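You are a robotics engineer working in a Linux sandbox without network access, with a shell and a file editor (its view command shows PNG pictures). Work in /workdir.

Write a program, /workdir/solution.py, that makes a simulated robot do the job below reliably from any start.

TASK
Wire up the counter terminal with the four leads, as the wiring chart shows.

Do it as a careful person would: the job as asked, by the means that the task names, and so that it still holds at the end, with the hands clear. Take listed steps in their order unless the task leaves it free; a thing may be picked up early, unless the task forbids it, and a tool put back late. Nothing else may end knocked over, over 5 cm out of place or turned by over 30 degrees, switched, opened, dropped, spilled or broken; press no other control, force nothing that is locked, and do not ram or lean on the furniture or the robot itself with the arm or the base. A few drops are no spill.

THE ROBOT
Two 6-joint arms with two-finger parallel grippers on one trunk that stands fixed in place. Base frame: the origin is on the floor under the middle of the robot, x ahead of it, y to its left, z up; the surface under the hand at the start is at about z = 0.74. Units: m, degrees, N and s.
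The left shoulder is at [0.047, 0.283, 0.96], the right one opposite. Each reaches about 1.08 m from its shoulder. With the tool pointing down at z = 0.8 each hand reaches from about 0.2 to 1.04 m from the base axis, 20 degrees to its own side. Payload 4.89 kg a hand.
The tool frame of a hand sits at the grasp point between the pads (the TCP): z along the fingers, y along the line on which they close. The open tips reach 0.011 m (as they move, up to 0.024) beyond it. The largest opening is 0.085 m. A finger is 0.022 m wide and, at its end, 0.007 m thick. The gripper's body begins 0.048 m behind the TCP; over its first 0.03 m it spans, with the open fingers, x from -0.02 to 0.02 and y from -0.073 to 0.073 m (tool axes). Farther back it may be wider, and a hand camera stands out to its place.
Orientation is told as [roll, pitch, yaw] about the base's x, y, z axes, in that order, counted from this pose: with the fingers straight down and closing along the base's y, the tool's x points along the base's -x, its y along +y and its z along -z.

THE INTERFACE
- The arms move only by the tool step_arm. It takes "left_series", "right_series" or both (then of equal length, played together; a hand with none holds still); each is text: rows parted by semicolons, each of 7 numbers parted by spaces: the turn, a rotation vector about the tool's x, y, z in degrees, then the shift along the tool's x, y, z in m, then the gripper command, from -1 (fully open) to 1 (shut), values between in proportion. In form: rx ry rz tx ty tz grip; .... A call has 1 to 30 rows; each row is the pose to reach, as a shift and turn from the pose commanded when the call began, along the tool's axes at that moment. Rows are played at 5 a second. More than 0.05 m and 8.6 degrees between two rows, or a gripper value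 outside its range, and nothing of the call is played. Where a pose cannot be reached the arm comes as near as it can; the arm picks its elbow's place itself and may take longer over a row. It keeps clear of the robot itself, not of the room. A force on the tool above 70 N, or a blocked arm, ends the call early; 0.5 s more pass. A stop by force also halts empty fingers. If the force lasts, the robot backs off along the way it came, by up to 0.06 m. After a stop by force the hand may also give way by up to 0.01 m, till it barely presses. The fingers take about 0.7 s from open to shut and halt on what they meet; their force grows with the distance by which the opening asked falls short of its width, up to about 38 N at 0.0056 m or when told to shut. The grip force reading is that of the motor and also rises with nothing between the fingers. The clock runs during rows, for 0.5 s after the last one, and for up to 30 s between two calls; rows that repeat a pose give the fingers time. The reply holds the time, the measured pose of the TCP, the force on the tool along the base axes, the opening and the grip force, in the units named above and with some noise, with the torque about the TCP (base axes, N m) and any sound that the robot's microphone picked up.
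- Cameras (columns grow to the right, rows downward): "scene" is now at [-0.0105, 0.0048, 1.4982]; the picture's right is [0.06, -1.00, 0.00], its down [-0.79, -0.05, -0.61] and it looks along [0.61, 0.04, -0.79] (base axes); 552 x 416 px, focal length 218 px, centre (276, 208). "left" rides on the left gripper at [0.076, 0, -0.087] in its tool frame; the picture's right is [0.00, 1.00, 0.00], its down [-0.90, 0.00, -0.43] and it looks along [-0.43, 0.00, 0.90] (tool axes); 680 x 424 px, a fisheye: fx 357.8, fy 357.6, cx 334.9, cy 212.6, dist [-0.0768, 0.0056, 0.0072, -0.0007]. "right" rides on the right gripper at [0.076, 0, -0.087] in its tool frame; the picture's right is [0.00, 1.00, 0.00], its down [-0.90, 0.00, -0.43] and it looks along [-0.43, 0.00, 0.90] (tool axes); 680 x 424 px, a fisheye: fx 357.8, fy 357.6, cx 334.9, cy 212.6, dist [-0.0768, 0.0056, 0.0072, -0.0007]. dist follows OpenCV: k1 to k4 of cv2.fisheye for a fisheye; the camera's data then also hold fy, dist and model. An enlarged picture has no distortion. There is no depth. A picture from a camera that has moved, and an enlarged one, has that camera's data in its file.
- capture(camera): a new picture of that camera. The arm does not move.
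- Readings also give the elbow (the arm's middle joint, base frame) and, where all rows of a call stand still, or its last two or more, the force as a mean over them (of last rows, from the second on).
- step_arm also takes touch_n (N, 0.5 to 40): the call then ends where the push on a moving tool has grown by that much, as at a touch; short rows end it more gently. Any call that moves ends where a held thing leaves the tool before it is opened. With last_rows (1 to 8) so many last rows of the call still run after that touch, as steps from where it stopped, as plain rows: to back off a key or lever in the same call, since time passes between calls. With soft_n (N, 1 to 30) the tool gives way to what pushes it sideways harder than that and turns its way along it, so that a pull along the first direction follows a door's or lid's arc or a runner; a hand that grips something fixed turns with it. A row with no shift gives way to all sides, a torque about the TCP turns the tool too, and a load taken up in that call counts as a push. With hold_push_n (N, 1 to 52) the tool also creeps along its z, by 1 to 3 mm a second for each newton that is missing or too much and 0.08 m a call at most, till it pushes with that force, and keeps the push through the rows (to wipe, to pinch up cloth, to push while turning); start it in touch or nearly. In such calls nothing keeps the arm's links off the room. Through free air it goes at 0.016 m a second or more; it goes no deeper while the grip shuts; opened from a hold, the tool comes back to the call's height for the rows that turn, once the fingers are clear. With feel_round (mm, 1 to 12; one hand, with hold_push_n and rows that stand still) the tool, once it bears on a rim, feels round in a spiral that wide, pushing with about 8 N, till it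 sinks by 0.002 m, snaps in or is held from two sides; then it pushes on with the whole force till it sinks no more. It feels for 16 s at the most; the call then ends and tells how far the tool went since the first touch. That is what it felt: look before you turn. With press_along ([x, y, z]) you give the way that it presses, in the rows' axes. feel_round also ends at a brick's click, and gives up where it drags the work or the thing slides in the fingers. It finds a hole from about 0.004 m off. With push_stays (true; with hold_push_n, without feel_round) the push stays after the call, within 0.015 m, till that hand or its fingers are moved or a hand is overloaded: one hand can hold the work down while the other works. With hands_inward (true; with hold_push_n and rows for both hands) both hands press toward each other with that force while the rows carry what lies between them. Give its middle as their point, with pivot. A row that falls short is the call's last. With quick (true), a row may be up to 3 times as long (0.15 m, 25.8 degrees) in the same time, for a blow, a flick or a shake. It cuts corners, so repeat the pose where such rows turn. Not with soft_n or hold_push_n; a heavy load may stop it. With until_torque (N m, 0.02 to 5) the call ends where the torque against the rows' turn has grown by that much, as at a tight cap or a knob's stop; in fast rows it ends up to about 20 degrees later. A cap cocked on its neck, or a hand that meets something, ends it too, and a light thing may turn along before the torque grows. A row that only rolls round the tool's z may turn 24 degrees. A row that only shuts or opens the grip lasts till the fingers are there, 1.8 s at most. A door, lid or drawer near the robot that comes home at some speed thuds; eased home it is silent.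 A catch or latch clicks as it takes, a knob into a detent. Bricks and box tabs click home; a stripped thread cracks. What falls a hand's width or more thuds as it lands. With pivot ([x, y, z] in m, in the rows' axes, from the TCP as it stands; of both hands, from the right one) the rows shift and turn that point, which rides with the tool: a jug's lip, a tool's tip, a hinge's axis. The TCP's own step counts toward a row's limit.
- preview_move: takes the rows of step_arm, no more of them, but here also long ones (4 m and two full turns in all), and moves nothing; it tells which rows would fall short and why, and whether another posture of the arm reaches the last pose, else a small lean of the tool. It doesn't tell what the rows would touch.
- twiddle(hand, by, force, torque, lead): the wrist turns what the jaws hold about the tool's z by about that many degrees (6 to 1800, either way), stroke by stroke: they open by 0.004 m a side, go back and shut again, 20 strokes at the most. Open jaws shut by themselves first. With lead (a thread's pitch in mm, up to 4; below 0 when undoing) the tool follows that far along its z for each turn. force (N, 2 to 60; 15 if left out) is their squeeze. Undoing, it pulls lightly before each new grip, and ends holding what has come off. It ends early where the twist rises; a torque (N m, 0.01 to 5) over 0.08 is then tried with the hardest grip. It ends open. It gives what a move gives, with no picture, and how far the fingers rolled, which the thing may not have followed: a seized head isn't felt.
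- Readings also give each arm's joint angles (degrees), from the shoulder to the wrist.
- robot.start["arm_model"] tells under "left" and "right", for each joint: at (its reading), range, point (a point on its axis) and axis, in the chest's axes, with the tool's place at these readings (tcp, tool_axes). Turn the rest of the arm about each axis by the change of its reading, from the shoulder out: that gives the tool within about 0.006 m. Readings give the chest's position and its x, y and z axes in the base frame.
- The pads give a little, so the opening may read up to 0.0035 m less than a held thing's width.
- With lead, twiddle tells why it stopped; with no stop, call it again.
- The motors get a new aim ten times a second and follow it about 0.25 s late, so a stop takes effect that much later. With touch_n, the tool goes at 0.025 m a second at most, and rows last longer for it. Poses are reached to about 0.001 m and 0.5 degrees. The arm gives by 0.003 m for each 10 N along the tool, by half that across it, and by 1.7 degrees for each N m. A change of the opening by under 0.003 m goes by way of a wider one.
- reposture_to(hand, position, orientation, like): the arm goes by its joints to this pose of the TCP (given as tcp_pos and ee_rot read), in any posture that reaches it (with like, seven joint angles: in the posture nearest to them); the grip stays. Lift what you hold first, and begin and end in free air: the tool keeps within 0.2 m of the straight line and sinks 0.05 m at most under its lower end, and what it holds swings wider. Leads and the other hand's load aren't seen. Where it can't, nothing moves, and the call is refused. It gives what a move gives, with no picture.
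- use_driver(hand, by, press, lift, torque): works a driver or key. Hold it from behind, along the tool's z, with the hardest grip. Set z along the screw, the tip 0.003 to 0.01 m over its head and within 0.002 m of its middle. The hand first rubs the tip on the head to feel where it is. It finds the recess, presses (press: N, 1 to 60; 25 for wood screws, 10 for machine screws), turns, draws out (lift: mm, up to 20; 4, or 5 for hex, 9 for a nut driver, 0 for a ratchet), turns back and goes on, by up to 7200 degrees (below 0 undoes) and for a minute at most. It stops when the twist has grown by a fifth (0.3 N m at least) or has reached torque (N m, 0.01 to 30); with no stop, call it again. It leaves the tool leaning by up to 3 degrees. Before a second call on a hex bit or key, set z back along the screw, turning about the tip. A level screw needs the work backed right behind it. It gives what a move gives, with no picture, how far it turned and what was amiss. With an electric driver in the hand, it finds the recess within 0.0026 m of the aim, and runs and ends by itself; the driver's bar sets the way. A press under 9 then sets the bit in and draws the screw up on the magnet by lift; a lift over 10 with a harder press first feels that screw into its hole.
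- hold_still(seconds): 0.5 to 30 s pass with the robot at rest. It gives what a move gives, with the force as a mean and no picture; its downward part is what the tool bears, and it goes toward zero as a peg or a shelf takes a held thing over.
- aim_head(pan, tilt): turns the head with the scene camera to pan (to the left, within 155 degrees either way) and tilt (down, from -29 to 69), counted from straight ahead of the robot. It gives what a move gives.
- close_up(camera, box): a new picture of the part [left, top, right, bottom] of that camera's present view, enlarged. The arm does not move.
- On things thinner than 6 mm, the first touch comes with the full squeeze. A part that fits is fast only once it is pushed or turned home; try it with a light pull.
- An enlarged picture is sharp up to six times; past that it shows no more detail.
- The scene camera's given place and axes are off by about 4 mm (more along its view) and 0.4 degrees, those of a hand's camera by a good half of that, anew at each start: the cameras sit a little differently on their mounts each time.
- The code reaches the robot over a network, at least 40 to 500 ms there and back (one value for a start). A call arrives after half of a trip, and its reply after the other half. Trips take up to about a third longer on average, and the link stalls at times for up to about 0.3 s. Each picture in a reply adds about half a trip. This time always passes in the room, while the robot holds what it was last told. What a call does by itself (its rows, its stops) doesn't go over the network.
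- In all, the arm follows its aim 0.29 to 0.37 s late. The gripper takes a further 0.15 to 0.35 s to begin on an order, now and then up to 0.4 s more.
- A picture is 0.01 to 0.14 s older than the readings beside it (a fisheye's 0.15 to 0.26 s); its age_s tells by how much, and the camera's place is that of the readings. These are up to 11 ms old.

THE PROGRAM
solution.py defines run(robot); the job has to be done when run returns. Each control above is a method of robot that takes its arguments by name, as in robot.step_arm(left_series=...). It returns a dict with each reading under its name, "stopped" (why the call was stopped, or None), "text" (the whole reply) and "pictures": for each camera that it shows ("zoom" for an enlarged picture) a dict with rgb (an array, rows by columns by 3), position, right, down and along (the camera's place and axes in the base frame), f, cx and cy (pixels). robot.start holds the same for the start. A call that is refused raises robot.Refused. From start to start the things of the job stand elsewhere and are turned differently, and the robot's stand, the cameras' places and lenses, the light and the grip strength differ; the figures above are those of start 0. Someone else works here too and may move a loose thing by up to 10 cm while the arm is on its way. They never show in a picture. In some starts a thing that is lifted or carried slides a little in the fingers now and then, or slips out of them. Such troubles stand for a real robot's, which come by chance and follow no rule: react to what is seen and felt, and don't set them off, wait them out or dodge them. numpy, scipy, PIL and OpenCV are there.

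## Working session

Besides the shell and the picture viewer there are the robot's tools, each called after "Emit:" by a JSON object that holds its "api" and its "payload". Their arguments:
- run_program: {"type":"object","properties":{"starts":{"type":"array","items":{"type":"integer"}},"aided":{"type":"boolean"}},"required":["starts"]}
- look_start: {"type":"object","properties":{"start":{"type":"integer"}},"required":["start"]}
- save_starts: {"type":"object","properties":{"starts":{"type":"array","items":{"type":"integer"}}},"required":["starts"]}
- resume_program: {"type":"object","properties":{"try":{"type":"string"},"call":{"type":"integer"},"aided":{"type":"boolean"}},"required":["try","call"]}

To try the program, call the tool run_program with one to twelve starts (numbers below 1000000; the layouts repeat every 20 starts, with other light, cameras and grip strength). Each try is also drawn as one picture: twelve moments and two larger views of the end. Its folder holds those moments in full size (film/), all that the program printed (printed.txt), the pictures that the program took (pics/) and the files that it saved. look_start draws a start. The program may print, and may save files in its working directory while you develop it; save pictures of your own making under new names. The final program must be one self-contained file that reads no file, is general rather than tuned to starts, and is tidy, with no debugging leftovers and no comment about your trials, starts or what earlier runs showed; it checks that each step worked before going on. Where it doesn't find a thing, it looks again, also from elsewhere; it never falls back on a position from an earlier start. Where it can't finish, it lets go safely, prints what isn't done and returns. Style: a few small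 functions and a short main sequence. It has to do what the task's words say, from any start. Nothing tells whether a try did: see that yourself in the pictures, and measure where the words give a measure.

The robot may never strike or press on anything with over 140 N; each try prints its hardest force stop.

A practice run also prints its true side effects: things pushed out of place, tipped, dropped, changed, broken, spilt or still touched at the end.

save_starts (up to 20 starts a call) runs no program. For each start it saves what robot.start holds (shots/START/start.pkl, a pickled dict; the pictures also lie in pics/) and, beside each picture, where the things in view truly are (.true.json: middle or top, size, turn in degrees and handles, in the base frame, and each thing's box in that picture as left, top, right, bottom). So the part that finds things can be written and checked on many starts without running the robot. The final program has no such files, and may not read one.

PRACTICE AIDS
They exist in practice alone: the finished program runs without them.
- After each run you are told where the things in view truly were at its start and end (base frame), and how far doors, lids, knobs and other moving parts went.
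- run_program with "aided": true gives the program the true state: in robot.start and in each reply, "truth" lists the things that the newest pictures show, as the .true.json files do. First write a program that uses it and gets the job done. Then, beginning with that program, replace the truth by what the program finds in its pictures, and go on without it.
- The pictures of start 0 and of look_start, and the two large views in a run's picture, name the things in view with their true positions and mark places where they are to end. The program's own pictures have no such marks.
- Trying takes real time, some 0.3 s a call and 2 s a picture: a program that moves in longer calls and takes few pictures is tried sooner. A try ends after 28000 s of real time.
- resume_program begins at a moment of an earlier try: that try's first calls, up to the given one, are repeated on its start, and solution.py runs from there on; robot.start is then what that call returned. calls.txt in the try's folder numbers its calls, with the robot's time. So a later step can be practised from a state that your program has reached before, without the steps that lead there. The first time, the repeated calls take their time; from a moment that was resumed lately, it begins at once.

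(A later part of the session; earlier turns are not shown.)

```bash
cd /workdir && cp core.py solution.py && wc -l solution.py && cat solution.py | head -400
```

```text
1131 solution.py
"""Wire up the counter terminal with its four leads, as the wiring chart shows.

The hand cameras find the row of sockets and are calibrated on it. From then on all places are in
the row's frame: the origin lies on the table under the terminal's VIDEO socket, x points into the
devices, y to the left and z up. A pose is [x, y, z, pitch, roll, heading] in m and degrees; with
zero angles a plug lies flat and faces the devices, and a hand points down with its camera behind.
"""
from collections import namedtuple
from contextlib import suppress
from functools import cached_property
from itertools import product

import cv2
import numpy as np
from scipy import ndimage
from scipy.optimize import least_squares
from scipy.spatial import ConvexHull
from scipy.spatial.transform import Rotation

# The wiring chart: the left and the right socket of each lead.
CHART = {
    "blue": ("router LAN", "terminal NET"),
    "black": ("battery 12 V", "terminal DC IN"),
    "red": ("terminal VIDEO", "screen VIDEO"),
    "white": ("terminal PRINT", "printer USB"),
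}
LEADS_OF_HAND = {"left": ("blue", "black"), "right": ("red", "white")}

# Each socket's place along the row, the plug that fits, and its device's shade against its plate.
Socket = namedtuple("Socket", "y colour shade")
SOCKETS = {
    "battery 24 V": Socket(0.383, "black", 0.2),
    "battery 12 V": Socket(0.327, "black", 0.2),
    "router LAN": Socket(0.235, "blue", 1.15),
    "router WAN": Socket(0.175, "blue", 1.15),
    "terminal DC IN": Socket(0.088, "black", 0.5),
    "terminal NET": Socket(0.044, "blue", 0.5),
    "terminal VIDEO": Socket(0.0, "red", 0.5),
    "terminal SCAN": Socket(-0.044, "white", 0.5),
    "terminal PRINT": Socket(-0.088, "white", 0.5),
    "screen VIDEO": Socket(-0.2, "red", 0.2),
    "printer USB": Socket(-0.335, "white", 1.15),
}
SOCKET_Z = 0.04
PLATE = (0.023, 0.018)
TABLE_Z, TABLE_FRONT, TABLE_SIDE = 0.74, -0.51, 0.58

# A plug is a box with rounded edges, with a metal tip before it and a cable boot behind it.
Shape = namedtuple("Shape", "width height rounding tip tip_width tip_height")
SHAPES = {
    "black": Shape(0.013, 0.013, 0.0044, 0.010, 0.0055, 0.0055),
    "blue": Shape(0.015, 0.014, 0.0022, 0.013, 0.0117, 0.008),
    "red": Shape(0.020, 0.012, 0.0022, 0.009, 0.014, 0.0045),
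    "white": Shape(0.017, 0.012, 0.0022, 0.009, 0.012, 0.0045),
}
BODY, BOOT, CABLE = 0.03, 0.012, 0.004
STEP, HALF = 0.005, 48  # a lead is traced in such steps, so many of them from a plug to its middle

CAMERA = np.array([-0.076, 0.0, 0.087])  # in the hand's frame, as is all that follows
CAMERA_PITCH = 25.5
FINGERTIP = 0.024
PAD = 0.022
OPEN = 0.085
LEAN = -20.0  # the pitch of a hand that plugs in, which keeps it clear of the devices
MOST_LEAN = -40.0  # more would bring its camera down on the table
TRAVEL_Z = 0.15

# Where the two halves of a lead are laid out before the wiring: those of the lead that is wired
# first clear of the devices, those of the other one beyond the loop that the first will make.
# A lead may stay as it lies if the counted points from each end are all beyond the limit.
Lanes = namedtuple("Lanes", "inner outer limit counted")
NEAR_LANES, FAR_LANES = Lanes(-0.11, -0.165, -0.07, 12), Lanes(-0.315, -0.37, -0.265, 40)

Plug = namedtuple("Plug", "colour pose score")
Grasp = namedtuple("Grasp", "pose opening cost")


class Trouble(Exception):
    """A step did not work; the hand has to let go and look again."""


# ---------------------------------------------------------------- geometry

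def pose(x=0.0, y=0.0, z=0.0, pitch=0.0, roll=0.0, heading=0.0):
    return np.array([x, y, z, pitch, roll, heading], float)


def matrix(poses):
    """4 x 4 matrix of a pose, or one for each of many."""
    poses = np.asarray(poses, float)
    result = np.tile(np.eye(4), poses.shape[:-1] + (1, 1))
    result[..., :3, :3] = Rotation.from_euler("yxz", poses[..., 3:], degrees=True).as_matrix()
    result[..., :3, 3] = poses[..., :3]
    return result


def pose_of(frame):
    return np.r_[frame[:3, 3], Rotation.from_matrix(frame[:3, :3]).as_euler("yxz", degrees=True)]


def apply(frame, points):
    return np.asarray(points) @ frame[:3, :3].T + frame[:3, 3]


def placed(local, at, pitch=0.0, roll=0.0, heading=0.0):
    """The pose with these angles that brings its own point `local` to the place `at`."""
    result = pose(0, 0, 0, pitch, roll, heading)
    result[:3] = np.asarray(at) - apply(matrix(result), local)
    return result


def withdrawn(hand, distance):
    return hand + pose(*distance * matrix(hand)[:3, 2])


def grid(xs, ys, zs):
    return np.stack(np.meshgrid(xs, ys, zs, indexing="ij"), -1).squeeze()


def wrap(angle):
    return (angle + 180) % 360 - 180


def bearing(vector):
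    return np.degrees(np.arctan2(vector[1], vector[0]))


def unit(vectors):
    return vectors / np.linalg.norm(vectors, axis=-1, keepdims=True)


def direction(heading):
    return np.stack([np.cos(np.radians(heading)), np.sin(np.radians(heading))], -1)


def ramp(value, zero, one):
    return np.clip((value - zero) / (one - zero), 0, 1)


# ---------------------------------------------------------------- arms and cameras

def tones(rgb, blur):
    """Lightness, redness and blueness, on a scale on which the light only adds a constant."""
    mixing = np.float32([[1 / 3, 1 / 3, 1 / 3], [1, -1, 0], [-1, 0, 1]])
    return np.log(cv2.GaussianBlur(np.float32(rgb), (0, 0), blur) + 8) @ mixing.T


def edge_map(rgb, doubt=0):
    """How clear an edge each pixel has, as a vector at twice the edge's angle.

    `doubt` weighs against soft edges, as those of shadows are.
    """
    down, right = np.gradient(tones(rgb, 1.2) * np.float32([1, 1, 1.5]), axis=(0, 1))
    vectors = np.stack([(right ** 2 - down ** 2).sum(2), 2 * (right * down).sum(2)], -1)
    strength = (right ** 2 + down ** 2).sum(2)
    soft = sum(cv2.GaussianBlur(slope, (0, 0), 6) ** 2 for slope in (down, right)).sum(2)
    return vectors / (np.maximum(strength, doubt * soft)[..., None] + 0.012 ** 2)


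class View:
    """An enlarged picture of a hand's camera."""

    def __init__(self, picture, hand, lens):
        self.rgb = np.ascontiguousarray(picture["rgb"])
        self.focal = picture["f"]
        self.centre = np.array([picture["cx"], picture["cy"]]) - 0.5
        self.hand, self.lens = hand, lens
        self.eye = (hand @ lens)[:3, 3]

    @cached_property
    def edges(self):
        return edge_map(self.rgb)

    def project(self, points, mount=np.eye(4)):
        seen = apply(np.linalg.inv(self.hand @ mount @ self.lens), points)
        return self.centre + self.focal * seen[..., :2] / np.maximum(seen[..., 2:], 0.02)

    def sample(self, points, image=None):
        image = self.rgb if image is None else image
        return cv2.remap(image, self.project(points).astype(np.float32), None, cv2.INTER_LINEAR,
                         borderMode=cv2.BORDER_REPLICATE)

    def shows(self, points):
        """Which points are in the picture and pass below the open fingers."""
        pixels = self.project(points)
        ray = apply(np.linalg.inv(self.hand), points) - CAMERA
        inside = np.all((pixels > 0) & (pixels < np.array(self.rgb.shape[1::-1]) - 1), -1)
        return inside & (ray[..., 0] < -0.62 * ray[..., 2])


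class Arm:
    """One arm, moved by poses in the row's frame."""

    def __init__(self, robot, side):
        self.robot, self.side = robot, side
        self.sign = 1 if side == "left" else -1
        self.frame = np.eye(4)  # takes places from the base frame to the row's
        self.mount = np.eye(4)  # the camera's offset on its mount
        self.reply = robot.start
        self.opening = OPEN
        self.aim = pose_of(self.hand)
        self.heard = ""

    @property
    def hand(self):
        measured = np.eye(4)
        angles = self.reply[self.side + "_ee_rot"]
        measured[:3, :3] = Rotation.from_euler("xyz", angles, degrees=True).as_matrix()
        measured[:3, 3] = self.reply[self.side + "_tcp_pos"]
        return self.frame @ measured

    @property
    def width(self):
        return self.reply[self.side + "_width"]

    def error(self, wanted):
        error = pose_of(self.hand) - wanted
        error[3:] = wrap(error[3:])
        return error

    def resync(self):
        self.aim = self.aim + self.error(self.aim)

    def series(self, poses):
        """The rows that lead through these poses, as an argument for step_arm."""
        flip = np.array([-1, 1, -1])
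        rows = []
        for step in np.linalg.inv(matrix(self.aim)) @ matrix(poses):
            turn = Rotation.from_matrix(step[:3, :3]).as_rotvec(degrees=True)
            row = [*turn * flip, *step[:3, 3] * flip, 1 - 2 * self.opening / OPEN]
            rows.append(" ".join(f"{value:.5f}" for value in row))
        return {self.side + "_series": "; ".join(rows)}

    def play(self, poses, **options):
        """One call of step_arm. Returns why it was stopped, or None."""
        self.reply = self.robot.step_arm(**self.series(poses), **options)
        start, self.aim = self.aim, np.array(poses[-1])
        stopped = self.reply["stopped"]
        self.heard += self.reply["text"].partition("heard:")[2].partition("\n")[0]
        if stopped:
            self.aim = (start + self.aim) / 2
        if stopped or np.any(np.abs(self.error(self.aim)) > [0.004] * 3 + [1.5] * 3):
            self.resync()
        return stopped

    def move(self, *waypoints, step=0.04, settle=0, **options):
        """Go straight from waypoint to waypoint. Returns whether a touch ended the move."""
        waypoints += waypoints[-1:] * settle
        while waypoints:
            poses = [self.aim]
            for goal in waypoints:
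                way = goal - poses[-1]
                rows = max(np.linalg.norm(way[:3]) / step, np.abs(way[3:]).sum() / 8, 1)
                poses += list(np.linspace(poses[-1], goal, int(np.ceil(rows)) + 1)[1:])
            stopped, waypoints = self.play(poses[1:21], **options), poses[21:]
            if stopped and "as was asked" in stopped:
                return True
            if stopped:
                raise Trouble(stopped)
        return False

    def trim(self, goal):
        """Take out what the last move left of an error."""
        for _ in range(3):
            error = self.error(goal)
            if np.any(np.abs(error) > [0.008] * 3 + [3] * 3):
                raise Trouble(f"the {self.side} hand fell short of its goal")
            error[np.abs(error) < [0.0007] * 3 + [0.5] * 3] = 0
            if not error.any():
                break
            self.play([self.aim - error] * 2)
            self.aim = np.array(goal)

    def travel(self, goal, opening=OPEN):
        """Go to the goal with an empty hand, over the top of the devices."""
        over = [np.r_[end[:2], max(end[2], TRAVEL_Z), end[3:]] for end in (self.aim, goal)]
        if self.aim[2] < TRAVEL_Z - 0.005:
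            self.move(over[0], step=0.02)
        self.opening = opening
        self.move(over[1], goal, settle=3)

    def grip(self, opening):
        self.opening = opening
        self.play([self.aim] * 3)

    def let_go(self):
        """Open a little and draw the fingers out along their own length; then they may widen."""
        if self.opening == 0:
            self.grip(max(self.width + 0.008, 0.016))
        self.move(withdrawn(self.aim, 0.04), step=0.008)
        self.opening = max(self.opening, 0.036)

    def reaches(self, *goals):
        way = [*np.linspace(self.aim, goals[0], 9)[1:], *goals[1:]]
        return "fall short" not in self.robot.preview_move(**self.series(way))["text"]

    def park(self):
        self.travel(pose_of(self.frame @ matrix(pose(0.42, 0.52 * self.sign, 1.1))))

    def look(self, point, spread):
        """An enlarged picture that reaches about `spread` degrees to each side of the point."""
        camera = self.robot.start["pictures"][self.side]
        size = np.array(camera["rgb"].shape[1::-1])
        axes = self.hand @ matrix(pose(*CAMERA, pitch=-CAMERA_PITCH))
        down, right, back = apply(np.linalg.inv(axes), point)
        off_axis = np.array([right, down]) / max(np.hypot(right, down), 1e-9)
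        angle = np.arctan2(np.hypot(right, down), -back)
        middle = [camera["cx"], camera["cy"]] + camera["f"] * angle * off_axis
        middle = np.clip(middle, 20, size - 20)
        half = np.minimum(camera["f"] * np.radians(spread), np.minimum(middle, size - middle))
        box = [int(value) for value in np.r_[middle - half, middle + half]]
        picture = self.robot.close_up(camera=self.side, box=box)["pictures"]["zoom"]
        given = np.eye(4)
        given[:3] = np.stack([picture[key] for key in ("right", "down", "along", "position")], 1)
        return View(picture, self.hand, self.mount @ np.linalg.inv(self.hand) @ self.frame @ given)

    def look_from(self, eye, point, spread, **angles):
        self.travel(placed(CAMERA, eye, **angles))
        return self.look(point, spread)


# ---------------------------------------------------------------- the row of sockets

def socket_match(view, row, socket, reach, pixel):
    """How much the row's front looks like this socket, up to `reach` (y, z) from its place."""
    def front(half_y, half_z):
        ys, zs = (np.arange(-round(half / pixel), round(half / pixel) + 1) * pixel
                  for half in (half_y, half_z))
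        return grid([0.0], ys, zs)

    _, y, z = np.abs(np.moveaxis(front(0.014, 0.011), -1, 0))
    shape = SHAPES[socket.colour]
    plate = np.maximum(y - PLATE[0] / 2, z - PLATE[1] / 2)
    hole = np.maximum(y - shape.tip_width / 2, z - shape.tip_height / 2)
    if socket.colour == "black":
        hole = np.hypot(y, z) - shape.tip_width / 2
    edge = (pixel / 2, -pixel / 2)
    template = (1 - socket.shade) * ramp(plate, *edge) - ramp(hole - 0.0005, *edge)
    points = front(0.014 + reach[0], 0.011 + reach[1]) + [0, socket.y, SOCKET_Z]
    grey = view.sample(apply(row, points)).mean(2)
    grey += 2 * (np.indices(grey.shape).sum(0) % 2)  # so that a blank patch matches nothing
    return cv2.matchTemplate(np.float32(grey), np.float32(template), cv2.TM_CCOEFF_NORMED)


def find_row(view):
    """The row's rough pose in the base frame, or None if the picture does not show it."""
    xs, ys = np.arange(0.56, 1.0, 0.002), np.arange(-300, 301) / 1000
    matches = []
    for socket in SOCKETS.values():
        match = [socket_match(view, matrix(pose(x, 0, TABLE_Z)), socket, (0.3, 0), 0.001)
                 for x in xs]
        match = ndimage.maximum_filter(np.squeeze(match) ** 3, 5)
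        matches.append(ndimage.gaussian_filter(match, 1))
    best, found = 2.5, None
    for heading in np.arange(-20, 20.1, 0.5):
        cos, sin = direction(heading)
        total = sum(ndimage.shift(match, (socket.y * sin / 0.002, socket.y * (1 - cos) / 0.001),
                                  order=0) for match, socket in zip(matches, SOCKETS.values()))
        if total.max() > best:
            i, j = np.unravel_index(total.argmax(), total.shape)
            best, found = total.max(), pose(xs[i], ys[j], TABLE_Z, heading=heading)
    return found


def sight_sockets(view, row):
    """(view, place in the row, pixel) of each socket that the picture shows clearly."""
    pixel, reach, sightings = 0.0002, 0.012, []
    for socket in SOCKETS.values():
        match = socket_match(view, matrix(row), socket, (reach, reach), pixel)
        i, j = np.unravel_index(match[1:-1, 1:-1].argmax(), np.subtract(match.shape, 2))
        if match[i + 1, j + 1] < max(0.85, match.max()):
            continue
        peak = [(low - high) / (2 * (low - 2 * top + high))
                for low, top, high in (match[i:i + 3, j + 1], match[i + 1, j:j + 3])]
        place = np.array([0, socket.y, SOCKET_Z])
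        seen = place + np.r_[0, (np.add([i, j], peak) + 1) * pixel - reach]
        sightings.append((view, place, view.project(apply(matrix(row), seen))))
    return sightings


def adjust(row, sightings):
    """The row's pose and the cameras' offsets that best explain each hand's sightings."""
    def unpack(values):
        mounts = [matrix(placed(CAMERA, CAMERA + offset[:3] / 1000, *offset[3:] / 10))
                  for offset in values[4:].reshape(-1, 6)]
        return row + pose(*values[:3] / 1000, heading=values[3] / 10), mounts

    def misfit(values):
        moved, mounts = unpack(values)
        frame = matrix(moved)
        errors = [(view.project(apply(frame, place), mount) - pixel) / 0.5
                  for mount, seen in zip(mounts, sightings) for view, place, pixel in seen]
        return np.concatenate(errors + [values[:4] / 20, values[4:] / 2])

    start = np.zeros(4 + 6 * len(sightings))
    return unpack(least_squares(misfit, start, loss="soft_l1", f_scale=2).x)


def survey(arms):
    """Find the row, calibrate both cameras on it and put both arms into its frame."""
```

```bash
cd /workdir && sed -n 400,780p solution.py
```

```text
    """Find the row, calibrate both cameras on it and put both arms into its frame."""
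    for arm in arms:
        arm.park()
    for x, y in ((0.42, 0.0), (0.54, 0.0), (0.42, 0.2), (0.42, -0.2), (0.3, 0.0)):
        row = find_row(arms[0].look_from([x, y, 0.98], [x + 0.35, y, 0.78], 33, pitch=-38))
        if row is not None:
            break
    else:
        raise Trouble("the row of sockets was not found")
    sightings = [[] for _ in arms]
    for arm, seen in zip(arms, sightings):
        for y, distance, height, pitch, roll, heading in (
                (0.02, 0.24, 0.17, -42, 0, 0), (0.0, 0.15, 0.16, -27, 0, 0),
                (0.02, 0.25, 0.17, -42, 0, -40), (0.04, 0.22, 0.17, -35, 0, 35),
                (0.04, 0.22, 0.21, -25, -25, 0), (0.28, 0.24, 0.17, -42, 0, 0)):
            target = np.array([0, y * arm.sign, SOCKET_Z])
            eye = np.r_[target[:2] - distance * direction(heading * arm.sign), height]
            hand = placed(CAMERA, eye, pitch, roll * arm.sign, heading * arm.sign)
            arm.travel(pose_of(matrix(row) @ matrix(hand)))
            seen += sight_sockets(arm.look(apply(matrix(row), target), 27), row)
            row, mounts = adjust(row, sightings)
        arm.park()
    if min(map(len, sightings)) < 10:
        raise Trouble("too few sockets were seen")
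    for arm, mount in zip(arms, mounts):
        arm.frame, arm.mount = np.linalg.inv(matrix(row)), mount
        arm.aim = pose_of(arm.frame @ matrix(arm.aim))


# ---------------------------------------------------------------- leads on the table

def without_cables(layer):
    disc = cv2.getStructuringElement(cv2.MORPH_ELLIPSE, (9, 9))
    return cv2.morphologyEx(cv2.medianBlur(np.float32(layer), 5), cv2.MORPH_OPEN, disc)


class Plan:
    """The table from above, a millimetre a cell, with how much each cell has each lead's colour."""

    def __init__(self, view, middle, half, level=0.01):
        xs = np.arange(middle[0] - half[0], min(middle[0] + half[0], -0.002), 0.001)
        ys = np.arange(middle[1] - half[1], middle[1] + half[1], 0.001)
        self.points = grid(xs, ys, [level])
        self.seen = view.shows(self.points) & np.outer(xs > TABLE_FRONT, np.abs(ys) < TABLE_SIDE)
        tone = tones(view.sample(self.points), 0.6)
        tone[~self.seen] = np.median(tone[self.seen], 0)
        table = ndimage.median_filter(tone[::4, ::4], (19, 19, 1), mode="reflect")
        tone -= cv2.resize(table, tone.shape[1::-1])
        light, red, blue = np.moveaxis(tone, -1, 0) * self.seen
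        grey = ramp(blue, 0.55, 0.35) * ramp(red, 0.2, 0.08)
        self.colour = {
            "red": ramp(red, 0.15, 0.45),
            "blue": ramp(blue, 0.35, 0.7),
            "black": ramp(light, -0.25, -0.45) * grey,
            "white": ramp(blue, 0.04, 0.12) * ramp(light, -0.12, 0.05) * grey,
        }
        self.clutter = np.maximum.reduce(list(self.colour.values()))
        self.bulky = without_cables(self.clutter)

    def at(self, layer, points):
        cells = (np.asarray(points)[..., :2] - self.points[0, 0, :2]) * 1000
        return ndimage.map_coordinates(layer, np.moveaxis(cells, -1, 0), order=1)

    def plugs(self, colour):
        """Whatever looks like a plug of this colour, the likeliest first."""
        shape = SHAPES[colour]
        x, y = np.mgrid[-40:41, -40:41] / 1000
        layer, headings, scores = self.colour[colour], np.arange(-180, 180, 10), []
        for cos, sin in direction(headings):
            along, across = x * cos + y * sin, np.abs(y * cos - x * sin)
            beside = across - shape.width / 2
            parts = ((0.7, (np.abs(along) < 0.014) & (beside < -0.0015) & (across > 0.0025)),
                     (0.3, (np.abs(along + 0.026) < 0.01) & (across < 0.0016)),
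                     (-0.7, (np.abs(along) < 0.014) & (np.abs(beside - 0.005) < 0.002)),
                     (-0.3, (np.abs(along + 0.024) < 0.005) & (np.abs(across - 0.008) < 0.002)),
                     (-0.15, (np.abs(along - 0.026) < 0.008) & (across < 0.004)))
            kernel = sum(weight * part / part.sum() for weight, part in parts)
            scores.append(cv2.filter2D(layer, -1, kernel, borderType=cv2.BORDER_CONSTANT))
        scores = np.array(scores) * ramp(without_cables(layer), 0.1, 0.4)
        best, heading, found = np.max(scores, 0), headings[np.argmax(scores, 0)], []
        while best.max() > 0.55:
            cell = np.unravel_index(best.argmax(), best.shape)
            place = pose(*self.points[cell][:2], shape.height / 2, heading=heading[cell])
            found.append(Plug(colour, place, best[cell]))
            local = np.abs(apply(np.linalg.inv(matrix(place)), self.points))
            best[(local[..., 0] < BODY + BOOT) & (local[..., 1] < 0.011)] = 0
        return found

    def trace(self, plug, count=HALF + 10):
        """So many points of the lead, from the plug's middle on."""
        heading = np.array([plug.pose[5] + 180])
        paths = (plug.pose[:2] + np.arange(6)[:, None] * STEP * direction(heading))[None]
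        score, bends = np.zeros(1), np.arange(-24, 25, 4)
        while paths.shape[1] < count:
            onward = heading[:, None] + bends
            ends = paths[:, -1:] + STEP * direction(onward)
            total = score[:, None] + self.at(self.colour[plug.colour], ends) - (bends / 40) ** 2
            kept = np.unravel_index(np.argsort(-total, None)[:1000], total.shape)
            paths = np.concatenate([paths[kept[0]], ends[kept][:, None]], 1)
            heading, score = onward[kept], total[kept]
        return paths[0]

    def halves(self, plugs):
        """A lead from each of its ends to past its middle, the half nearer the devices first."""
        paths = [self.trace(plug) for plug in plugs]
        if len(plugs) == 1:
            paths.append(self.trace(plugs[0], 2 * HALF)[::-1][:len(paths[0])])
        return sorted(paths, key=lambda path: -path[:HALF, 0].mean())

    def room(self, points):
        """How far these points are from any lead, or from what was not seen."""
        free = np.pad((self.seen & (self.clutter < 0.5))[1:-1, 1:-1], 1)
        return self.at(ndimage.distance_transform_edt(free), points) / 1000


def box_outline(middle, size, rounding, eye):
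    """Points on the outline of a rounded box as it is seen from `eye`, and their normals."""
    ray = unit(middle - eye)
    across = unit(np.cross(ray, [1, 0, 0]))
    picture = np.array([across, np.cross(ray, across)])
    corners = middle + np.array(list(product((-1, 1), repeat=3))) * (size / 2 - rounding)
    ring = (rounding - 0.0002) * direction(np.arange(0, 360, 15)) @ picture
    cloud = (corners[:, None] + ring).reshape(-1, 3)
    hull = ConvexHull((cloud - eye) @ picture.T / ((cloud - eye) @ ray)[:, None]).vertices
    loop = cloud[np.r_[hull, hull[0]]]
    way = np.r_[0, np.cumsum(np.linalg.norm(np.diff(loop @ picture.T, axis=0), axis=1))]
    points = np.stack([np.interp(np.arange(0, way[-1], 0.0008), way, axis) for axis in loop.T], 1)
    return points, unit(np.cross(np.gradient(points, axis=0), ray))


def plug_edges(shape, eye):
    """Points on the edges that a plug shows to `eye`, and their normals, in its own frame."""
    along, side = np.array([1, 0, 0]), unit(np.cross([1, 0, 0], eye))
    body = np.array([BODY, shape.width, shape.height])
    tip = np.array([shape.tip - 0.0007, shape.tip_width, shape.tip_height])
    core = body / 2 - shape.rounding
    parts = [box_outline(0 * along, body, shape.rounding, eye),
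             box_outline((BODY + tip[0]) / 2 * along, tip, shape.rounding - 0.0018, eye)]
    share = np.linspace(0.1, 0.95, 10)[:, None]
    for normal in (side, -side):
        boot = (0.0039 - 0.0012 * share) * normal - (BODY / 2 + share * BOOT) * along
        parts.append((boot, np.broadcast_to(normal, boot.shape)))
    if eye[0] < -abs(eye[2]):
        ridge = np.linspace([-1, -1, 1], [-1, 1, 1], 14) * core + [-0.0015, 0, 0.0015]
        parts.append((ridge, np.broadcast_to(along, ridge.shape)))
    points, normals = map(np.vstack, zip(*parts))
    sight = points + 0.0007 * normals + np.arange(1, 40)[:, None, None] / 1000 * unit(eye - points)
    in_body = np.linalg.norm(np.maximum(np.abs(sight) - core, 0), axis=-1) < shape.rounding
    in_boot = ((np.abs(sight[..., 0] + (BODY + BOOT) / 2) < BOOT / 2)
               & (np.linalg.norm(sight[..., 1:], axis=-1) < 0.003))
    visible = ~(in_body | in_boot).any(0)
    return points[visible], normals[visible]


def edge_scorer(views, plug):
    """A function that tells which share of the plug's edges, in poses near its own, is seen.

    Two pictures never quite agree, so the first may show the plug by `slack` to one side.
    """
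    frame, models = matrix(plug.pose), []
    for view in views:
        points, normals = plug_edges(SHAPES[plug.colour], apply(np.linalg.inv(frame), view.eye))
        inner, outer = view.project(apply(frame, [points, points + 0.001 * normals]))
        models.append((view, points, direction(2 * bearing((outer - inner).T))))

    def score(poses, slack, blur):
        frames, seen = matrix(poses), []
        for view, points, angles in models:
            pixels = blur * view.focal / np.linalg.norm(view.eye - plug.pose[:3])
            edges = cv2.GaussianBlur(view.edges, (0, 0), pixels) * max(1, float(pixels) / 2.5)
            places = points @ frames[:, :3, :3].swapaxes(1, 2) + frames[:, None, :3, 3]
            if view is not views[-1]:
                places += np.reshape(slack, (-1, 1, 1)) * frame[:3, 1]
            seen.append((view.sample(places, edges) * angles).sum(-1).clip(0, 1))
        return np.hstack(seen).mean(1)

    return score


def fit_plug(views, plug, spread):
    """Move the plug by about `spread` until its edges lie on those in these pictures."""
    random, score, slack = np.random.default_rng(0), edge_scorer(views, plug), 0.0005
    steps = np.vstack([np.zeros(7), random.normal(size=(3000, 7))])
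    for blur in np.geomspace(0.001, 0.0002, 8):
        merit = score(plug.pose + steps[:, :6] * spread, steps[:, 6] * slack, blur)
        elite = steps[np.argsort(0.003 * (steps ** 2).sum(1) - merit)[:40]]
        steps = np.vstack([elite[:5], random.multivariate_normal(
            elite[:10].mean(0), 1.5 * np.cov(elite.T), 600)])
    plug = plug._replace(pose=plug.pose + steps[0, :6] * spread)
    return plug._replace(score=edge_scorer(views, plug)([plug.pose], steps[0, 6] * slack, blur)[0])


def inspect(arm, plug):
    """Look at a plug from above. Returns it as it lies now, the plan around it and the picture."""
    eye = [min(plug.pose[0] - 0.01, -0.08), plug.pose[1], 0.23]
    view = arm.look_from(eye, plug.pose[:3], 21, pitch=8 - bearing([eye[2], plug.pose[0] - eye[0]]))
    plan = Plan(view, plug.pose, (0.1, 0.1))
    for found in plan.plugs(plug.colour):
        if np.linalg.norm(found.pose[:2] - plug.pose[:2]) < 0.02:
            return fit_plug([view], found, pose(0.002, 0.002, 0.001, heading=6)), plan, view
    raise Trouble(f"the {plug.colour} plug is no longer where it was")


def locate(views, plug):
    """The plug's whole pose from two pictures; its cable may hold it tilted or on its side."""
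    spread = pose(0.0015, 0.0015, 0.002, 5, 8, 2)
    best = fit_plug(views, plug, spread / 2)
    guesses = [pose(z=0.002, roll=roll) for roll in (-60, -30, 30, 60, 90)]
    guesses += [pose(z=0.003, pitch=pitch) for pitch in (0, -12, 12)]
    guesses += [pose(z=0.006, pitch=pitch) for pitch in (-25, 25)]
    for guess in guesses:
        other = fit_plug(views, plug._replace(pose=plug.pose + guess), spread)
        if other.score > best.score + 0.02 + 0.001 * abs(other.pose[3]):
            best = fit_plug(views, other, spread / 2)
    if best.score < 0.4:
        raise Trouble(f"the {plug.colour} plug does not lie as it did")
    is_round = plug.colour == "black"
    best.pose[4] = 0 if is_round else wrap(2 * best.pose[4]) / 2
    return best


def locate_held(view, held):
    """The pose of a plug in the hand; it takes a clearly better fit to believe that it slid."""
    view.edges = edge_map(view.rgb, doubt=8)
    spread = pose(0.003, 0.0003, 0.003, pitch=6)
    fits = [fit_plug([view], held, spread * scale) for scale in (0.25, 1, 1.8)]
    fits += [fit_plug([view], held._replace(pose=pose(0.002, 0, -0.022, pitch)), spread)
             for pitch in (-10, 5, 20, 35)]

    def merit(fit):
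        x, _, z, pitch = (fit.pose - held.pose)[:4] / spread[:4]
        return fit.score - 0.02 * min(np.linalg.norm([x, z, pitch]), 2)

    return max(fits, key=merit)


def corner_roll(plug):
    """The roll at which level fingers would jam on two opposite edges of the plug."""
    shape = SHAPES[plug.colour]
    return bearing(np.array([shape.width, shape.height]) - 2 * shape.rounding)


def is_on_side(plug):
    return abs(plug.pose[4]) > corner_roll(plug) - 2


# ---------------------------------------------------------------- room for the hand

def hand_points(opening):
    """Points on the outside of the gripper and its camera."""
    inner = opening / 2
    reach = FINGERTIP - 0.013 * (opening / OPEN) ** 2.7
    finger = np.array([[0.011, inner, -reach], [0.011, inner + 0.007, -reach],
                       [0.011, inner + 0.013, 0.006 - reach], [0.011, inner + 0.014, 0.012],
                       [0.02, inner + 0.015, 0.015], [0.014, inner + 0.034, 0.022],
                       [0.014, 0.064 + opening / 10, 0.072], [0.027, 0.036, 0.102],
                       [0.027, 0.036, 0.16], [0.04, 0.04, 0.3]])
    line = np.vstack([np.linspace(start, end, 6) for start, end in zip(finger, finger[1:])])
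    sides = [line * [x, y, 1] for x, y in product((-1, 0, 1), (-1, 1))]
    fittings = grid([-0.098, -0.08, -0.063, 0.035, 0.055], [-0.021, 0, 0.021], [0.084, 0.116])
    return np.vstack(sides + [fittings.reshape(-1, 3)])


def is_clear(hand, opening, filled):
    """Whether a hand in this pose keeps off the devices and the plugs that are in."""
    x, y, z = apply(matrix(hand), hand_points(opening)).T
    hit = (x > -0.003) & (z < np.where(np.abs(y) < 0.28, 0.082, 0.092)) | (x > 0.015) & (z < 0.2)
    for name in filled:
        hit |= (x > -0.06) & (np.abs(y - SOCKETS[name].y) < 0.014) & (z < SOCKET_Z + 0.012)
    return not hit.any()


def lowered(point, opening, floor, pitch, roll, heading):
    """The hand's pose that has the point between its pads and the fingertips `floor` high."""
    turn = matrix(pose(0, 0, 0, pitch, roll, heading))
    height = floor - apply(turn, hand_points(opening))[:, 2].min()
    return placed([0, 0, (point[2] - height) / turn[2, 2]], point, pitch, roll, heading)


def finger_ways(point, heading, inner, opening):
    """Points of the table that each of the two fingers covers as it closes."""
    patch = grid(np.linspace(-0.013, 0.013, 14), np.arange(inner, opening / 2 + 0.009, 0.001), [0])
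    frame = matrix(pose(*point[:2], heading=heading))
    return apply(frame, [patch.reshape(-1, 3) * [1, side, 1] for side in (-1, 1)])


def plug_grasps(plug, plan, filled, lean):
    """The ways to take a plug by its body with about this lean, the best first."""
    shape, tilt, grasps = SHAPES[plug.colour], abs(plug.pose[4]), []
    if is_on_side(plug):
        askew, lean = max(tilt, corner_roll(plug) + 28), lean - LEAN
    else:
        askew = min(tilt, corner_roll(plug) - 20)  # the closing fingers set so much straight
    roll = np.sign(plug.pose[4]) * (tilt - askew)
    core = np.array([shape.width, shape.height]) - 2 * shape.rounding
    width, height = direction([askew, 90 - tilt]) @ core + 2 * shape.rounding
    point = apply(matrix(plug.pose), [-0.002, 0, 0])
    ground = max(point[2] - height / 2 - 0.002, 0)
    for skew in (0, -12, 12, -24, 24):
        opening = width / np.cos(np.radians(skew)) + PAD * np.tan(np.radians(abs(skew))) + 0.008
        heading = wrap(plug.pose[5] + skew)
        ways = finger_ways(point, heading, opening / 2 - 0.0005, opening)
        if plan.at(plan.bulky, ways).mean(1).max() > 0.12:
            continue
        crowded = plan.at(plan.clutter, ways).mean(1) > 0.06
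        floor = max(ground + 0.0012, (CABLE + 0.0007) * crowded.any())
        for change in (0, -10, 4):
            pitch = max(plug.pose[3] + lean + change, MOST_LEAN)
            hand = lowered(point, opening, floor, pitch, roll, heading)
            beyond_tips = -FINGERTIP - apply(np.linalg.inv(matrix(hand)), point)[2]
            if beyond_tips < 0.0035 and is_clear(hand, opening, filled):
                cost = abs(skew) / 12 + abs(change) / 8 + 2 * crowded.sum()
                grasps.append(Grasp(hand, opening, cost + 400 * max(beyond_tips + 0.001, 0)))
    return sorted(grasps, key=lambda grasp: grasp.cost)


def cable_grasps(path, liked, plan, colour, filled):
    """The ways to pinch a cable at about its point number `liked`, the best first."""
    grasps = []
    for index in range(9, len(path) - 2):
        if plan.at(plan.colour[colour], path[index - 2:index + 3]).min() < 0.3:
            continue
        point = np.r_[path[index], CABLE / 2]
        for skew, back in product((0, -20, 20), (0, 180)):
            heading = wrap(bearing(path[index - 2] - path[index + 2]) + skew + back)
            opening = 0.018 + PAD * np.tan(np.radians(abs(skew)))
            ways = finger_ways(point, heading, 0.002, opening).reshape(-1, 3)[:, :2]
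            own = np.linalg.norm(ways[:, None] - path[index - 6:index + 7], axis=-1).min(1)
            crowding = plan.at(plan.clutter, ways[own > 0.006]).mean()
            for pitch in (0, -12, -24):
                hand = lowered(point, opening, 0.0, pitch, 0, heading)
                if abs(heading) < 140 and is_clear(hand, opening, filled):
                    cost = abs(index - liked) / 6 + (abs(skew) - pitch) / 20 + 100 * crowding
                    grasps.append(Grasp(hand, opening, cost + abs(heading) / 180 + back / 360))
    return sorted(grasps, key=lambda grasp: grasp.cost)


def first_in_reach(arm, grasps):
    for grasp in grasps[:12]:
        for turn in (0, -360 * np.sign(grasp.pose[5])):
            hand = grasp.pose + pose(heading=turn)
            if abs(hand[5]) < 215 and arm.reaches(hand + pose(z=0.12), hand):
                return grasp._replace(pose=hand)
    return None


# ---------------------------------------------------------------- wiring

def seat(name):
    """The pose of a plug that is home in this socket."""
    return pose(-BODY / 2, SOCKETS[name].y, SOCKET_Z)


def holding(held, frame):
    """The hand's pose that brings the held plug into this frame."""
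    return pose_of(frame @ np.linalg.inv(matrix(held.pose)))


def offer(held, name, gap):
    """The hand's pose that has the held plug's tip `gap` before the socket."""
    return holding(held, matrix(seat(name) - pose(x=SHAPES[held.colour].tip + gap)))


class Fitter:
    """Plugs in the two leads on one arm's side."""

    def __init__(self, arm, helper, filled):
        self.arm, self.helper = arm, helper
        self.filled = filled  # the sockets that have their plug, shared by both sides
        self.colours = LEADS_OF_HAND[arm.side]
        self.failures = dict.fromkeys(self.colours, 0)
        self.attempts = 0  # on a plug where it lies now

    def open_sockets(self, colour):
        return [name for name in CHART[colour] if name not in self.filled]

    def loose_plugs(self, view, plan, colour):
        """The plugs of this colour in the plan that are not in a socket."""
        def is_loose(plug):
            share = (view.eye[2] - SOCKET_Z) / (view.eye[2] - plug.pose[2])
            raised = view.eye + share * (plug.pose[:3] - view.eye)
```

```bash
cd /workdir && sed -n 780,1131p solution.py; python3 -m pyflakes solution.py 2>&1 | head
```

```text
            raised = view.eye + share * (plug.pose[:3] - view.eye)
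            return all(np.linalg.norm(raised - seat(name)[:3] + [0.008, 0, 0]) > 0.022
                       for name in self.filled if SOCKETS[name].colour == colour)

        return list(filter(is_loose, plan.plugs(colour)))[:len(self.open_sockets(colour))]

    def search(self, colours):
        """Look over the table, from one place after another, until loose plugs are in view."""
        places = [(-0.14, 0.19), (-0.33, 0.19), (-0.14, -0.05), (-0.14, 0.4), (-0.33, -0.05),
                  (-0.33, 0.42)]
        first = min(self.failures[colour] for colour in colours) // 3 % len(places)
        for x, y in places[first:] + places[:first]:
            middle = [x - 0.04, y * self.arm.sign, 0]
            view = self.arm.look_from([x, middle[1], 0.4], middle, 36, pitch=10)
            plan = Plan(view, middle, (0.3, 0.32), 0.006)
            plugs = [plug for colour in colours for plug in self.loose_plugs(view, plan, colour)]
            if plugs:
                return plugs, plan
        for colour in colours:
            self.failures[colour] += 3
        raise Trouble(f"no loose {' or '.join(colours)} plug was found")

    def descend(self, grasp, what):
        """Go down around the thing and close the fingers on it."""
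        arm, above = self.arm, grasp.pose + pose(z=0.025)
        arm.opening = grasp.opening
        arm.move(above, step=0.01, settle=1)
        arm.trim(above)
        arm.move(grasp.pose, step=0.002, touch_n=3)
        if arm.error(grasp.pose)[2] > 0.004:
            raise Trouble(f"something lies beside the {what}")
        arm.grip(0.0)

    def pinch(self, path, liked, plan, colour):
        """Take a cable near its point number `liked`. Returns the number of the point taken."""
        arm = self.arm
        grasp = first_in_reach(arm, cable_grasps(path, liked, plan, colour, self.filled))
        if grasp is None:
            raise Trouble(f"there is no room to take the {colour} lead")
        arm.travel(grasp.pose + pose(z=0.055), grasp.opening)
        self.descend(grasp, f"{colour} cable")
        if not 0.001 < arm.width < 1.5 * CABLE:
            raise Trouble(f"the fingers did not close on the {colour} cable alone")
        return np.linalg.norm(path - apply(arm.hand, [0, 0, -PAD])[:2], axis=1).argmin()

    def drag(self, shift, height, turn=0.0):
        """Draw the pinched cable over the table, a little too far as its ends lag, and let go."""
        arm, start, lift = self.arm, self.arm.aim, pose(z=height)
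        goal = start + pose(*shift, heading=turn)
        goal[5] = np.clip(goal[5], -140, 140)
        arm.move(start + lift, step=0.006)
        arm.move(goal + lift + pose(*0.015 * unit(shift)), goal + lift, step=0.012)
        arm.move(goal + pose(z=0.004), step=0.004, touch_n=3)
        arm.let_go()

    def next_to_lay_out(self, plugs, plan, served):
        """The colour, path and lane of the half lead to move next, or None if all lie well.

        No lane is served more than twice, since leads that are looped together never come apart.
        """
        leads = {colour: plan.halves([plug for plug in plugs if plug.colour == colour])
                 for colour in self.colours if any(plug.colour == colour for plug in plugs)}
        order = sorted(leads, key=lambda colour: -np.mean(leads[colour], (0, 1))[0])
        for colour, lanes in list(zip(order, (NEAR_LANES, FAR_LANES)))[::-1]:
            inner, outer = leads[colour]
            xs = np.array([inner, outer])[:, :lanes.counted, 0]
            if xs.max() < lanes.limit:
                continue
            if xs[1].mean() > lanes.outer + 0.035 and served.count(lanes.outer) < 2:
                return colour, outer, lanes.outer
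            if served.count(lanes.inner) < 2:
                return colour, inner, lanes.inner
        return None

    def lay_in_lane(self, colour, path, lane, plan):
        """Draw half a lead into its lane, with its plug near the middle of the table."""
        way = np.maximum(path[:HALF, 0] - lane, 0.001)
        index = self.pinch(path, 0.8 * np.average(range(HALF), weights=way), plan, colour)
        straight = min(index, HALF - 14)
        heading = bearing(path[straight - 4] - path[straight + 4])
        ends_at = (path[index, 1] + STEP * index * np.sign(heading)) * self.arm.sign
        sideways = (np.clip(ends_at, 0.07, 0.17) - ends_at) * self.arm.sign
        self.drag([lane - path[index, 0], sideways], 0.012, 90 * np.sign(heading) - heading)

    def lay_out(self):
        """Draw the leads off the devices and apart, so that none gets caught under another."""
        served = []
        for _ in range(10):
            try:
                plugs, plan = self.search(self.colours)
                move = self.next_to_lay_out(plugs, plan, served)
                if move is None:
                    return
                self.lay_in_lane(*move, plan)
                served.append(move[2])
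            except Trouble as trouble:
                self.recover(trouble)

    def draw_out(self, plug, plan):
        """Pull a plug that the fingers cannot get around into the open, by its cable.

        Two ends that lie together are taken in turn, since the lower one drags the upper along.
        """
        ends = [plug] + [other for other in plan.plugs(plug.colour)
                         if 0.012 < np.linalg.norm(other.pose[:2] - plug.pose[:2]) < 0.045]
        plug = ends[self.failures[plug.colour] % len(ends)]
        shifts = grid(np.arange(-0.18, 0.1, 0.01), np.arange(-0.12, 0.121, 0.01), [0.0])
        shifts = shifts.reshape(-1, 3)[:, :2]
        shifts = shifts[np.linalg.norm(shifts, axis=1) > 0.035]
        spots = plug.pose[:2] + shifts
        merit = (np.minimum(plan.room(spots), 0.035) - 0.15 * np.linalg.norm(shifts, axis=1)
                 - np.maximum(np.abs(spots - [-0.245, 0]) - [0.125, 0.42], 0).sum(1))
        path, anchors = plan.trace(plug), self.filled.intersection(CHART[plug.colour])
        if anchors:  # the lead reaches only so far
            merit -= np.maximum(np.linalg.norm(spots - seat(*anchors)[:2], axis=1) - 0.33, 0)
        else:  # its other end stays behind only if the bend between them is opened
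            merit += 0.3 * np.clip(shifts @ unit(path[HALF - 10] - path[-1]), 0, 0.08)
        self.attempts = 0
        self.pinch(path, 9, plan, plug.colour)
        self.drag(shifts[merit.argmax()], 0.03)

    def choose(self, plugs):
        """The plug to work on next and its socket, the outer socket of a lead first.

        It is the end that gets there without twisting the lead, unless that keeps giving trouble.
        """
        def urgency(plug):
            return len(self.open_sockets(plug.colour)), -plug.pose[0]

        colour = min(plugs, key=urgency).colour
        ends, sockets = [plug for plug in plugs if plug.colour == colour], self.open_sockets(colour)
        name = max(sockets, key=lambda name: abs(SOCKETS[name].y))
        left = direction(bearing(sum(direction(plug.pose[5]) for plug in ends)) + 90)
        ends.sort(key=lambda plug: -plug.pose[:2] @ left)
        return ends[(sockets.index(name) + self.failures[colour] // 3) % len(ends)], name

    def pick(self, plug, grasp):
        """Take the plug by its body and lift it. Returns it with its pose in the hand."""
        arm = self.arm
        self.descend(grasp, f"{plug.colour} plug")
        if not 0.009 < arm.width < SHAPES[plug.colour].width + 0.0028:
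            raise Trouble(f"the fingers did not close on the {plug.colour} plug alone")
        held = pose_of(np.linalg.inv(arm.hand) @ matrix(plug.pose * [1, 1, 1, 1, 0, 1]))
        arm.move(arm.aim + pose(z=0.05), step=0.01)
        return plug._replace(pose=held * [1, 0, 1, 1, 0, 0])

    def put_back(self, held, place, heading):
        """Set the held plug down level."""
        arm = self.arm
        goal = lowered(np.r_[place[:2], 0.006], arm.width + 0.008, 0.002,
                       np.clip(-held.pose[3], -35, 10), 0, heading)
        arm.move(np.r_[arm.aim[:2], goal[2] + 0.05, arm.aim[3:]], goal + pose(z=0.05),
                 goal + pose(z=0.025), step=0.02)
        arm.move(goal, step=0.003, touch_n=3)
        arm.let_go()

    def holds_on_side(self, plug):
        """Whether the fingers have the plug's broad faces; the opening tells, where it can."""
        shape = SHAPES[plug.colour]
        if shape.width - shape.height < 0.003:
            return is_on_side(plug)
        return self.arm.width < shape.width - 0.003

    def hold_by_tip(self, held):
        """Have the other hand take the held plug by its metal tip."""
        helper = self.helper
        by_tip = held._replace(pose=pose(z=-FINGERTIP - BODY / 2 - 0.001, pitch=-90, heading=180))
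        goal = holding(by_tip, self.arm.hand @ matrix(held.pose))
        helper.travel(withdrawn(goal, 0.08), 0.02)
        helper.move(withdrawn(goal, 0.025), step=0.01, settle=1)
        helper.trim(withdrawn(goal, 0.025))
        helper.move(goal, step=0.002, touch_n=3)
        helper.grip(0.0)
        if helper.width < 0.001:
            raise Trouble(f"the {helper.side} hand missed the {held.colour} plug")

    def turn_flat(self, held, roll):
        """Get the fingers round to the narrow faces of a plug that lay with this roll."""
        arm, middle = self.arm, np.mean([SOCKETS[name].y for name in CHART[held.colour]])
        meeting = matrix(pose(-0.2, middle, 0.13, pitch=-22, heading=-105 * arm.sign))
        turns = np.copysign(45, roll) * np.linspace(-1, 1, 7)
        frames = meeting @ matrix([pose(roll=turn) for turn in turns])
        flat = held._replace(pose=pose(0.004, 0, -0.0195, pitch=-LEAN))
        arm.move(holding(held, frames[0]), step=0.02, settle=3)
        arm.trim(holding(held, frames[0]))
        try:
            self.hold_by_tip(held)
            arm.grip(0.032)
            arm.move(*[holding(flat, frame) for frame in frames], settle=2)
        finally:
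            arm.grip(0.0)
            self.helper.let_go()
            self.helper.park()
        return flat

    def measure_held(self, held):
        """See how the plug sits between the fingers now."""
        view = self.arm.look(apply(self.arm.hand, held.pose[:3]), 13)
        view.hand, view.eye = np.eye(4), view.lens[:3, 3]
        return locate_held(view, held)

    def can_insert(self, held, name):
        """Whether the plug is held well by its sides, and the hand has room when it is home."""
        shape = SHAPES[held.colour]
        home = offer(held, name, 0.002 - shape.tip)
        is_seen = held.score > max(0.37 - 0.03 * self.failures[held.colour], 0.25)
        return (is_seen and -0.003 < self.arm.width - shape.width < 0.55 * shape.rounding
                and held.pose[2] > -FINGERTIP - 0.0055
                and MOST_LEAN < home[3] and is_clear(home, shape.width + 0.008, self.filled))

    def press(self, **options):
        """Push the held plug toward the devices."""
        forward = [float(value) for value in self.arm.hand[0, :3] * [-1, 1, -1]]
        self.arm.play([self.arm.aim] * 6, hold_push_n=20, press_along=forward, **options)

    def insert(self, held, name):
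        """Feel the plug into the socket and push it home. Returns whether it snapped in."""
        arm, tip = self.arm, SHAPES[held.colour].tip
        ready, home = offer(held, name, 0.007), offer(held, name, -tip)
        arm.move(offer(held, name, 0.02), step=0.01)
        arm.heard = arm.heard.replace("snap", "")
        if not arm.move(ready, step=0.004, touch_n=4):
            arm.trim(ready)
            arm.move(home, step=0.001, touch_n=3)
        if arm.error(home)[0] > -tip - 0.008:
            self.press(feel_round=5)
        if "snap" not in arm.heard:
            arm.move(arm.aim - pose(x=0.025), step=0.004)
        return "snap" in arm.heard

    def seated(self, name):
        """The right plug as it sits in this socket, seen from above, or None."""
        place = seat(name)
        view = self.arm.look_from([-0.09, place[1], 0.24], place[:3], 12, pitch=-10)
        plug = Plug(SOCKETS[name].colour, place, 0)
        plug = fit_plug([view], plug, pose(0.002, 0.001, 0.0005, 1, 0, 3))
        return plug if plug.score > 0.45 else None

    def confirm(self, name):
        """Note whether the socket has its plug, and push one that stands out home again."""
        plug = self.seated(name)
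        self.filled.discard(name)
        if plug is None:
            return
        self.filled.add(name)
        if plug.pose[0] < seat(name)[0] - 0.0015:
            point = apply(matrix(plug.pose), [-0.002, 0, 0])
            hand = placed([0, 0, 0.004 - FINGERTIP], point, LEAN)
            grasp = Grasp(hand, SHAPES[plug.colour].width + 0.011, 0)
            self.arm.travel(hand + pose(z=0.055), grasp.opening)
            self.descend(grasp, f"plug in {name}")
            self.arm.move(hand - pose(y=point[1] - SOCKETS[name].y))
            self.press()
            self.arm.let_go()
            if self.seated(name) is None:
                self.filled.remove(name)

    def fit(self, plug, name, plan):
        """Plug it in. A second attempt leans the hand more, a third moves the plug elsewhere."""
        arm, grasp, lean = self.arm, None, LEAN - 7 * self.attempts
        plug, near, view = inspect(arm, plug)
        if self.attempts < 2:
            grasp = first_in_reach(arm, plug_grasps(plug, near, self.filled, lean))
        if grasp:
            self.attempts += 1
            arm.travel(grasp.pose + pose(z=0.055), grasp.opening)
            plug = locate([view, arm.look(plug.pose[:3], 16)], plug)
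            grasp = first_in_reach(arm, plug_grasps(plug, near, self.filled, lean))
        if grasp is None:
            return self.draw_out(plug, plan)
        held = self.pick(plug, grasp)
        if self.holds_on_side(plug):
            held = self.turn_flat(held, plug.pose[4])
        for _ in range(2):
            arm.move(offer(held, name, 0.035) + pose(z=0.016), step=0.02, settle=3)
            held = self.measure_held(held)
            if self.can_insert(held, name) and self.insert(held, name):
                self.attempts = 0
                arm.let_go()
                return self.confirm(name)
        return self.put_back(held, plug.pose, grasp.pose[5])

    def get_clear(self):
        """Set down whatever the hand still holds and get clear of the table."""
        arm = self.arm
        if arm.opening == 0 and arm.width > 0.001 and arm.aim[2] > 0.04:
            x, y, z, pitch, _, heading = arm.aim
            level = pose(min(x, -0.09), y, z, max(pitch, MOST_LEAN), 0, heading)
            with suppress(Trouble):
                arm.move(level, step=0.005, touch_n=15)
                arm.move(level - pose(z=z - 0.028), step=0.004, touch_n=3)
        if arm.aim[2] < TRAVEL_Z:
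            with suppress(Trouble):
                arm.let_go()

    def recover(self, trouble):
        print(f"Trying again: {trouble}.")
        self.get_clear()

    def wire(self):
        """Plug in all loose plugs of this side, changing leads where one keeps giving trouble."""
        for _ in range(24):
            wanted = [colour for colour in self.colours
                      if self.open_sockets(colour) and self.failures[colour] < 12]
            if not wanted:
                return
            fewest = min(self.failures[colour] // 6 for colour in wanted)
            wanted = [colour for colour in wanted if self.failures[colour] // 6 == fewest]
            colour, name = wanted[0], None
            try:
                plugs, plan = self.search(wanted)
                plug, name = self.choose(plugs)
                colour = plug.colour
                self.fit(plug, name, plan)
            except Trouble as trouble:
                self.recover(trouble)
            self.failures[colour] = 0 if name in self.filled else self.failures[colour] + 1
            if "pop" in self.arm.heard or name is None:
                self.check()

    def check(self):
        """Look again at this side's sockets, as a later step may have pulled on a lead."""
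        self.arm.heard = ""
        for name in sum((CHART[colour] for colour in self.colours), ()):
            try:
                self.confirm(name)
            except Trouble as trouble:
                self.recover(trouble)


def run(robot):
    arms = [Arm(robot, side) for side in LEADS_OF_HAND]
    wanted, filled = {name for pair in CHART.values() for name in pair}, set()
    fitters = [Fitter(arm, helper, filled) for arm, helper in (arms, arms[::-1])]
    try:
        survey(arms)
        steps = (Fitter.lay_out, Fitter.wire, Fitter.check)
        for _ in range(3):
            for step, fitter in product(steps, fitters):
                step(fitter)
                fitter.arm.park()
            if filled == wanted:
                break
            steps = (Fitter.wire, Fitter.check)
    except (Trouble, robot.Refused) as trouble:
        print(f"Giving up: {trouble}.")
        for fitter in fitters:
            with suppress(Trouble, robot.Refused):
                fitter.get_clear()
                fitter.arm.park()
    for name in sorted(wanted - filled):
        print(f"Not done: the {SOCKETS[name].colour} lead is not in {name}.")
python3.13: No module named pyflakes
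```

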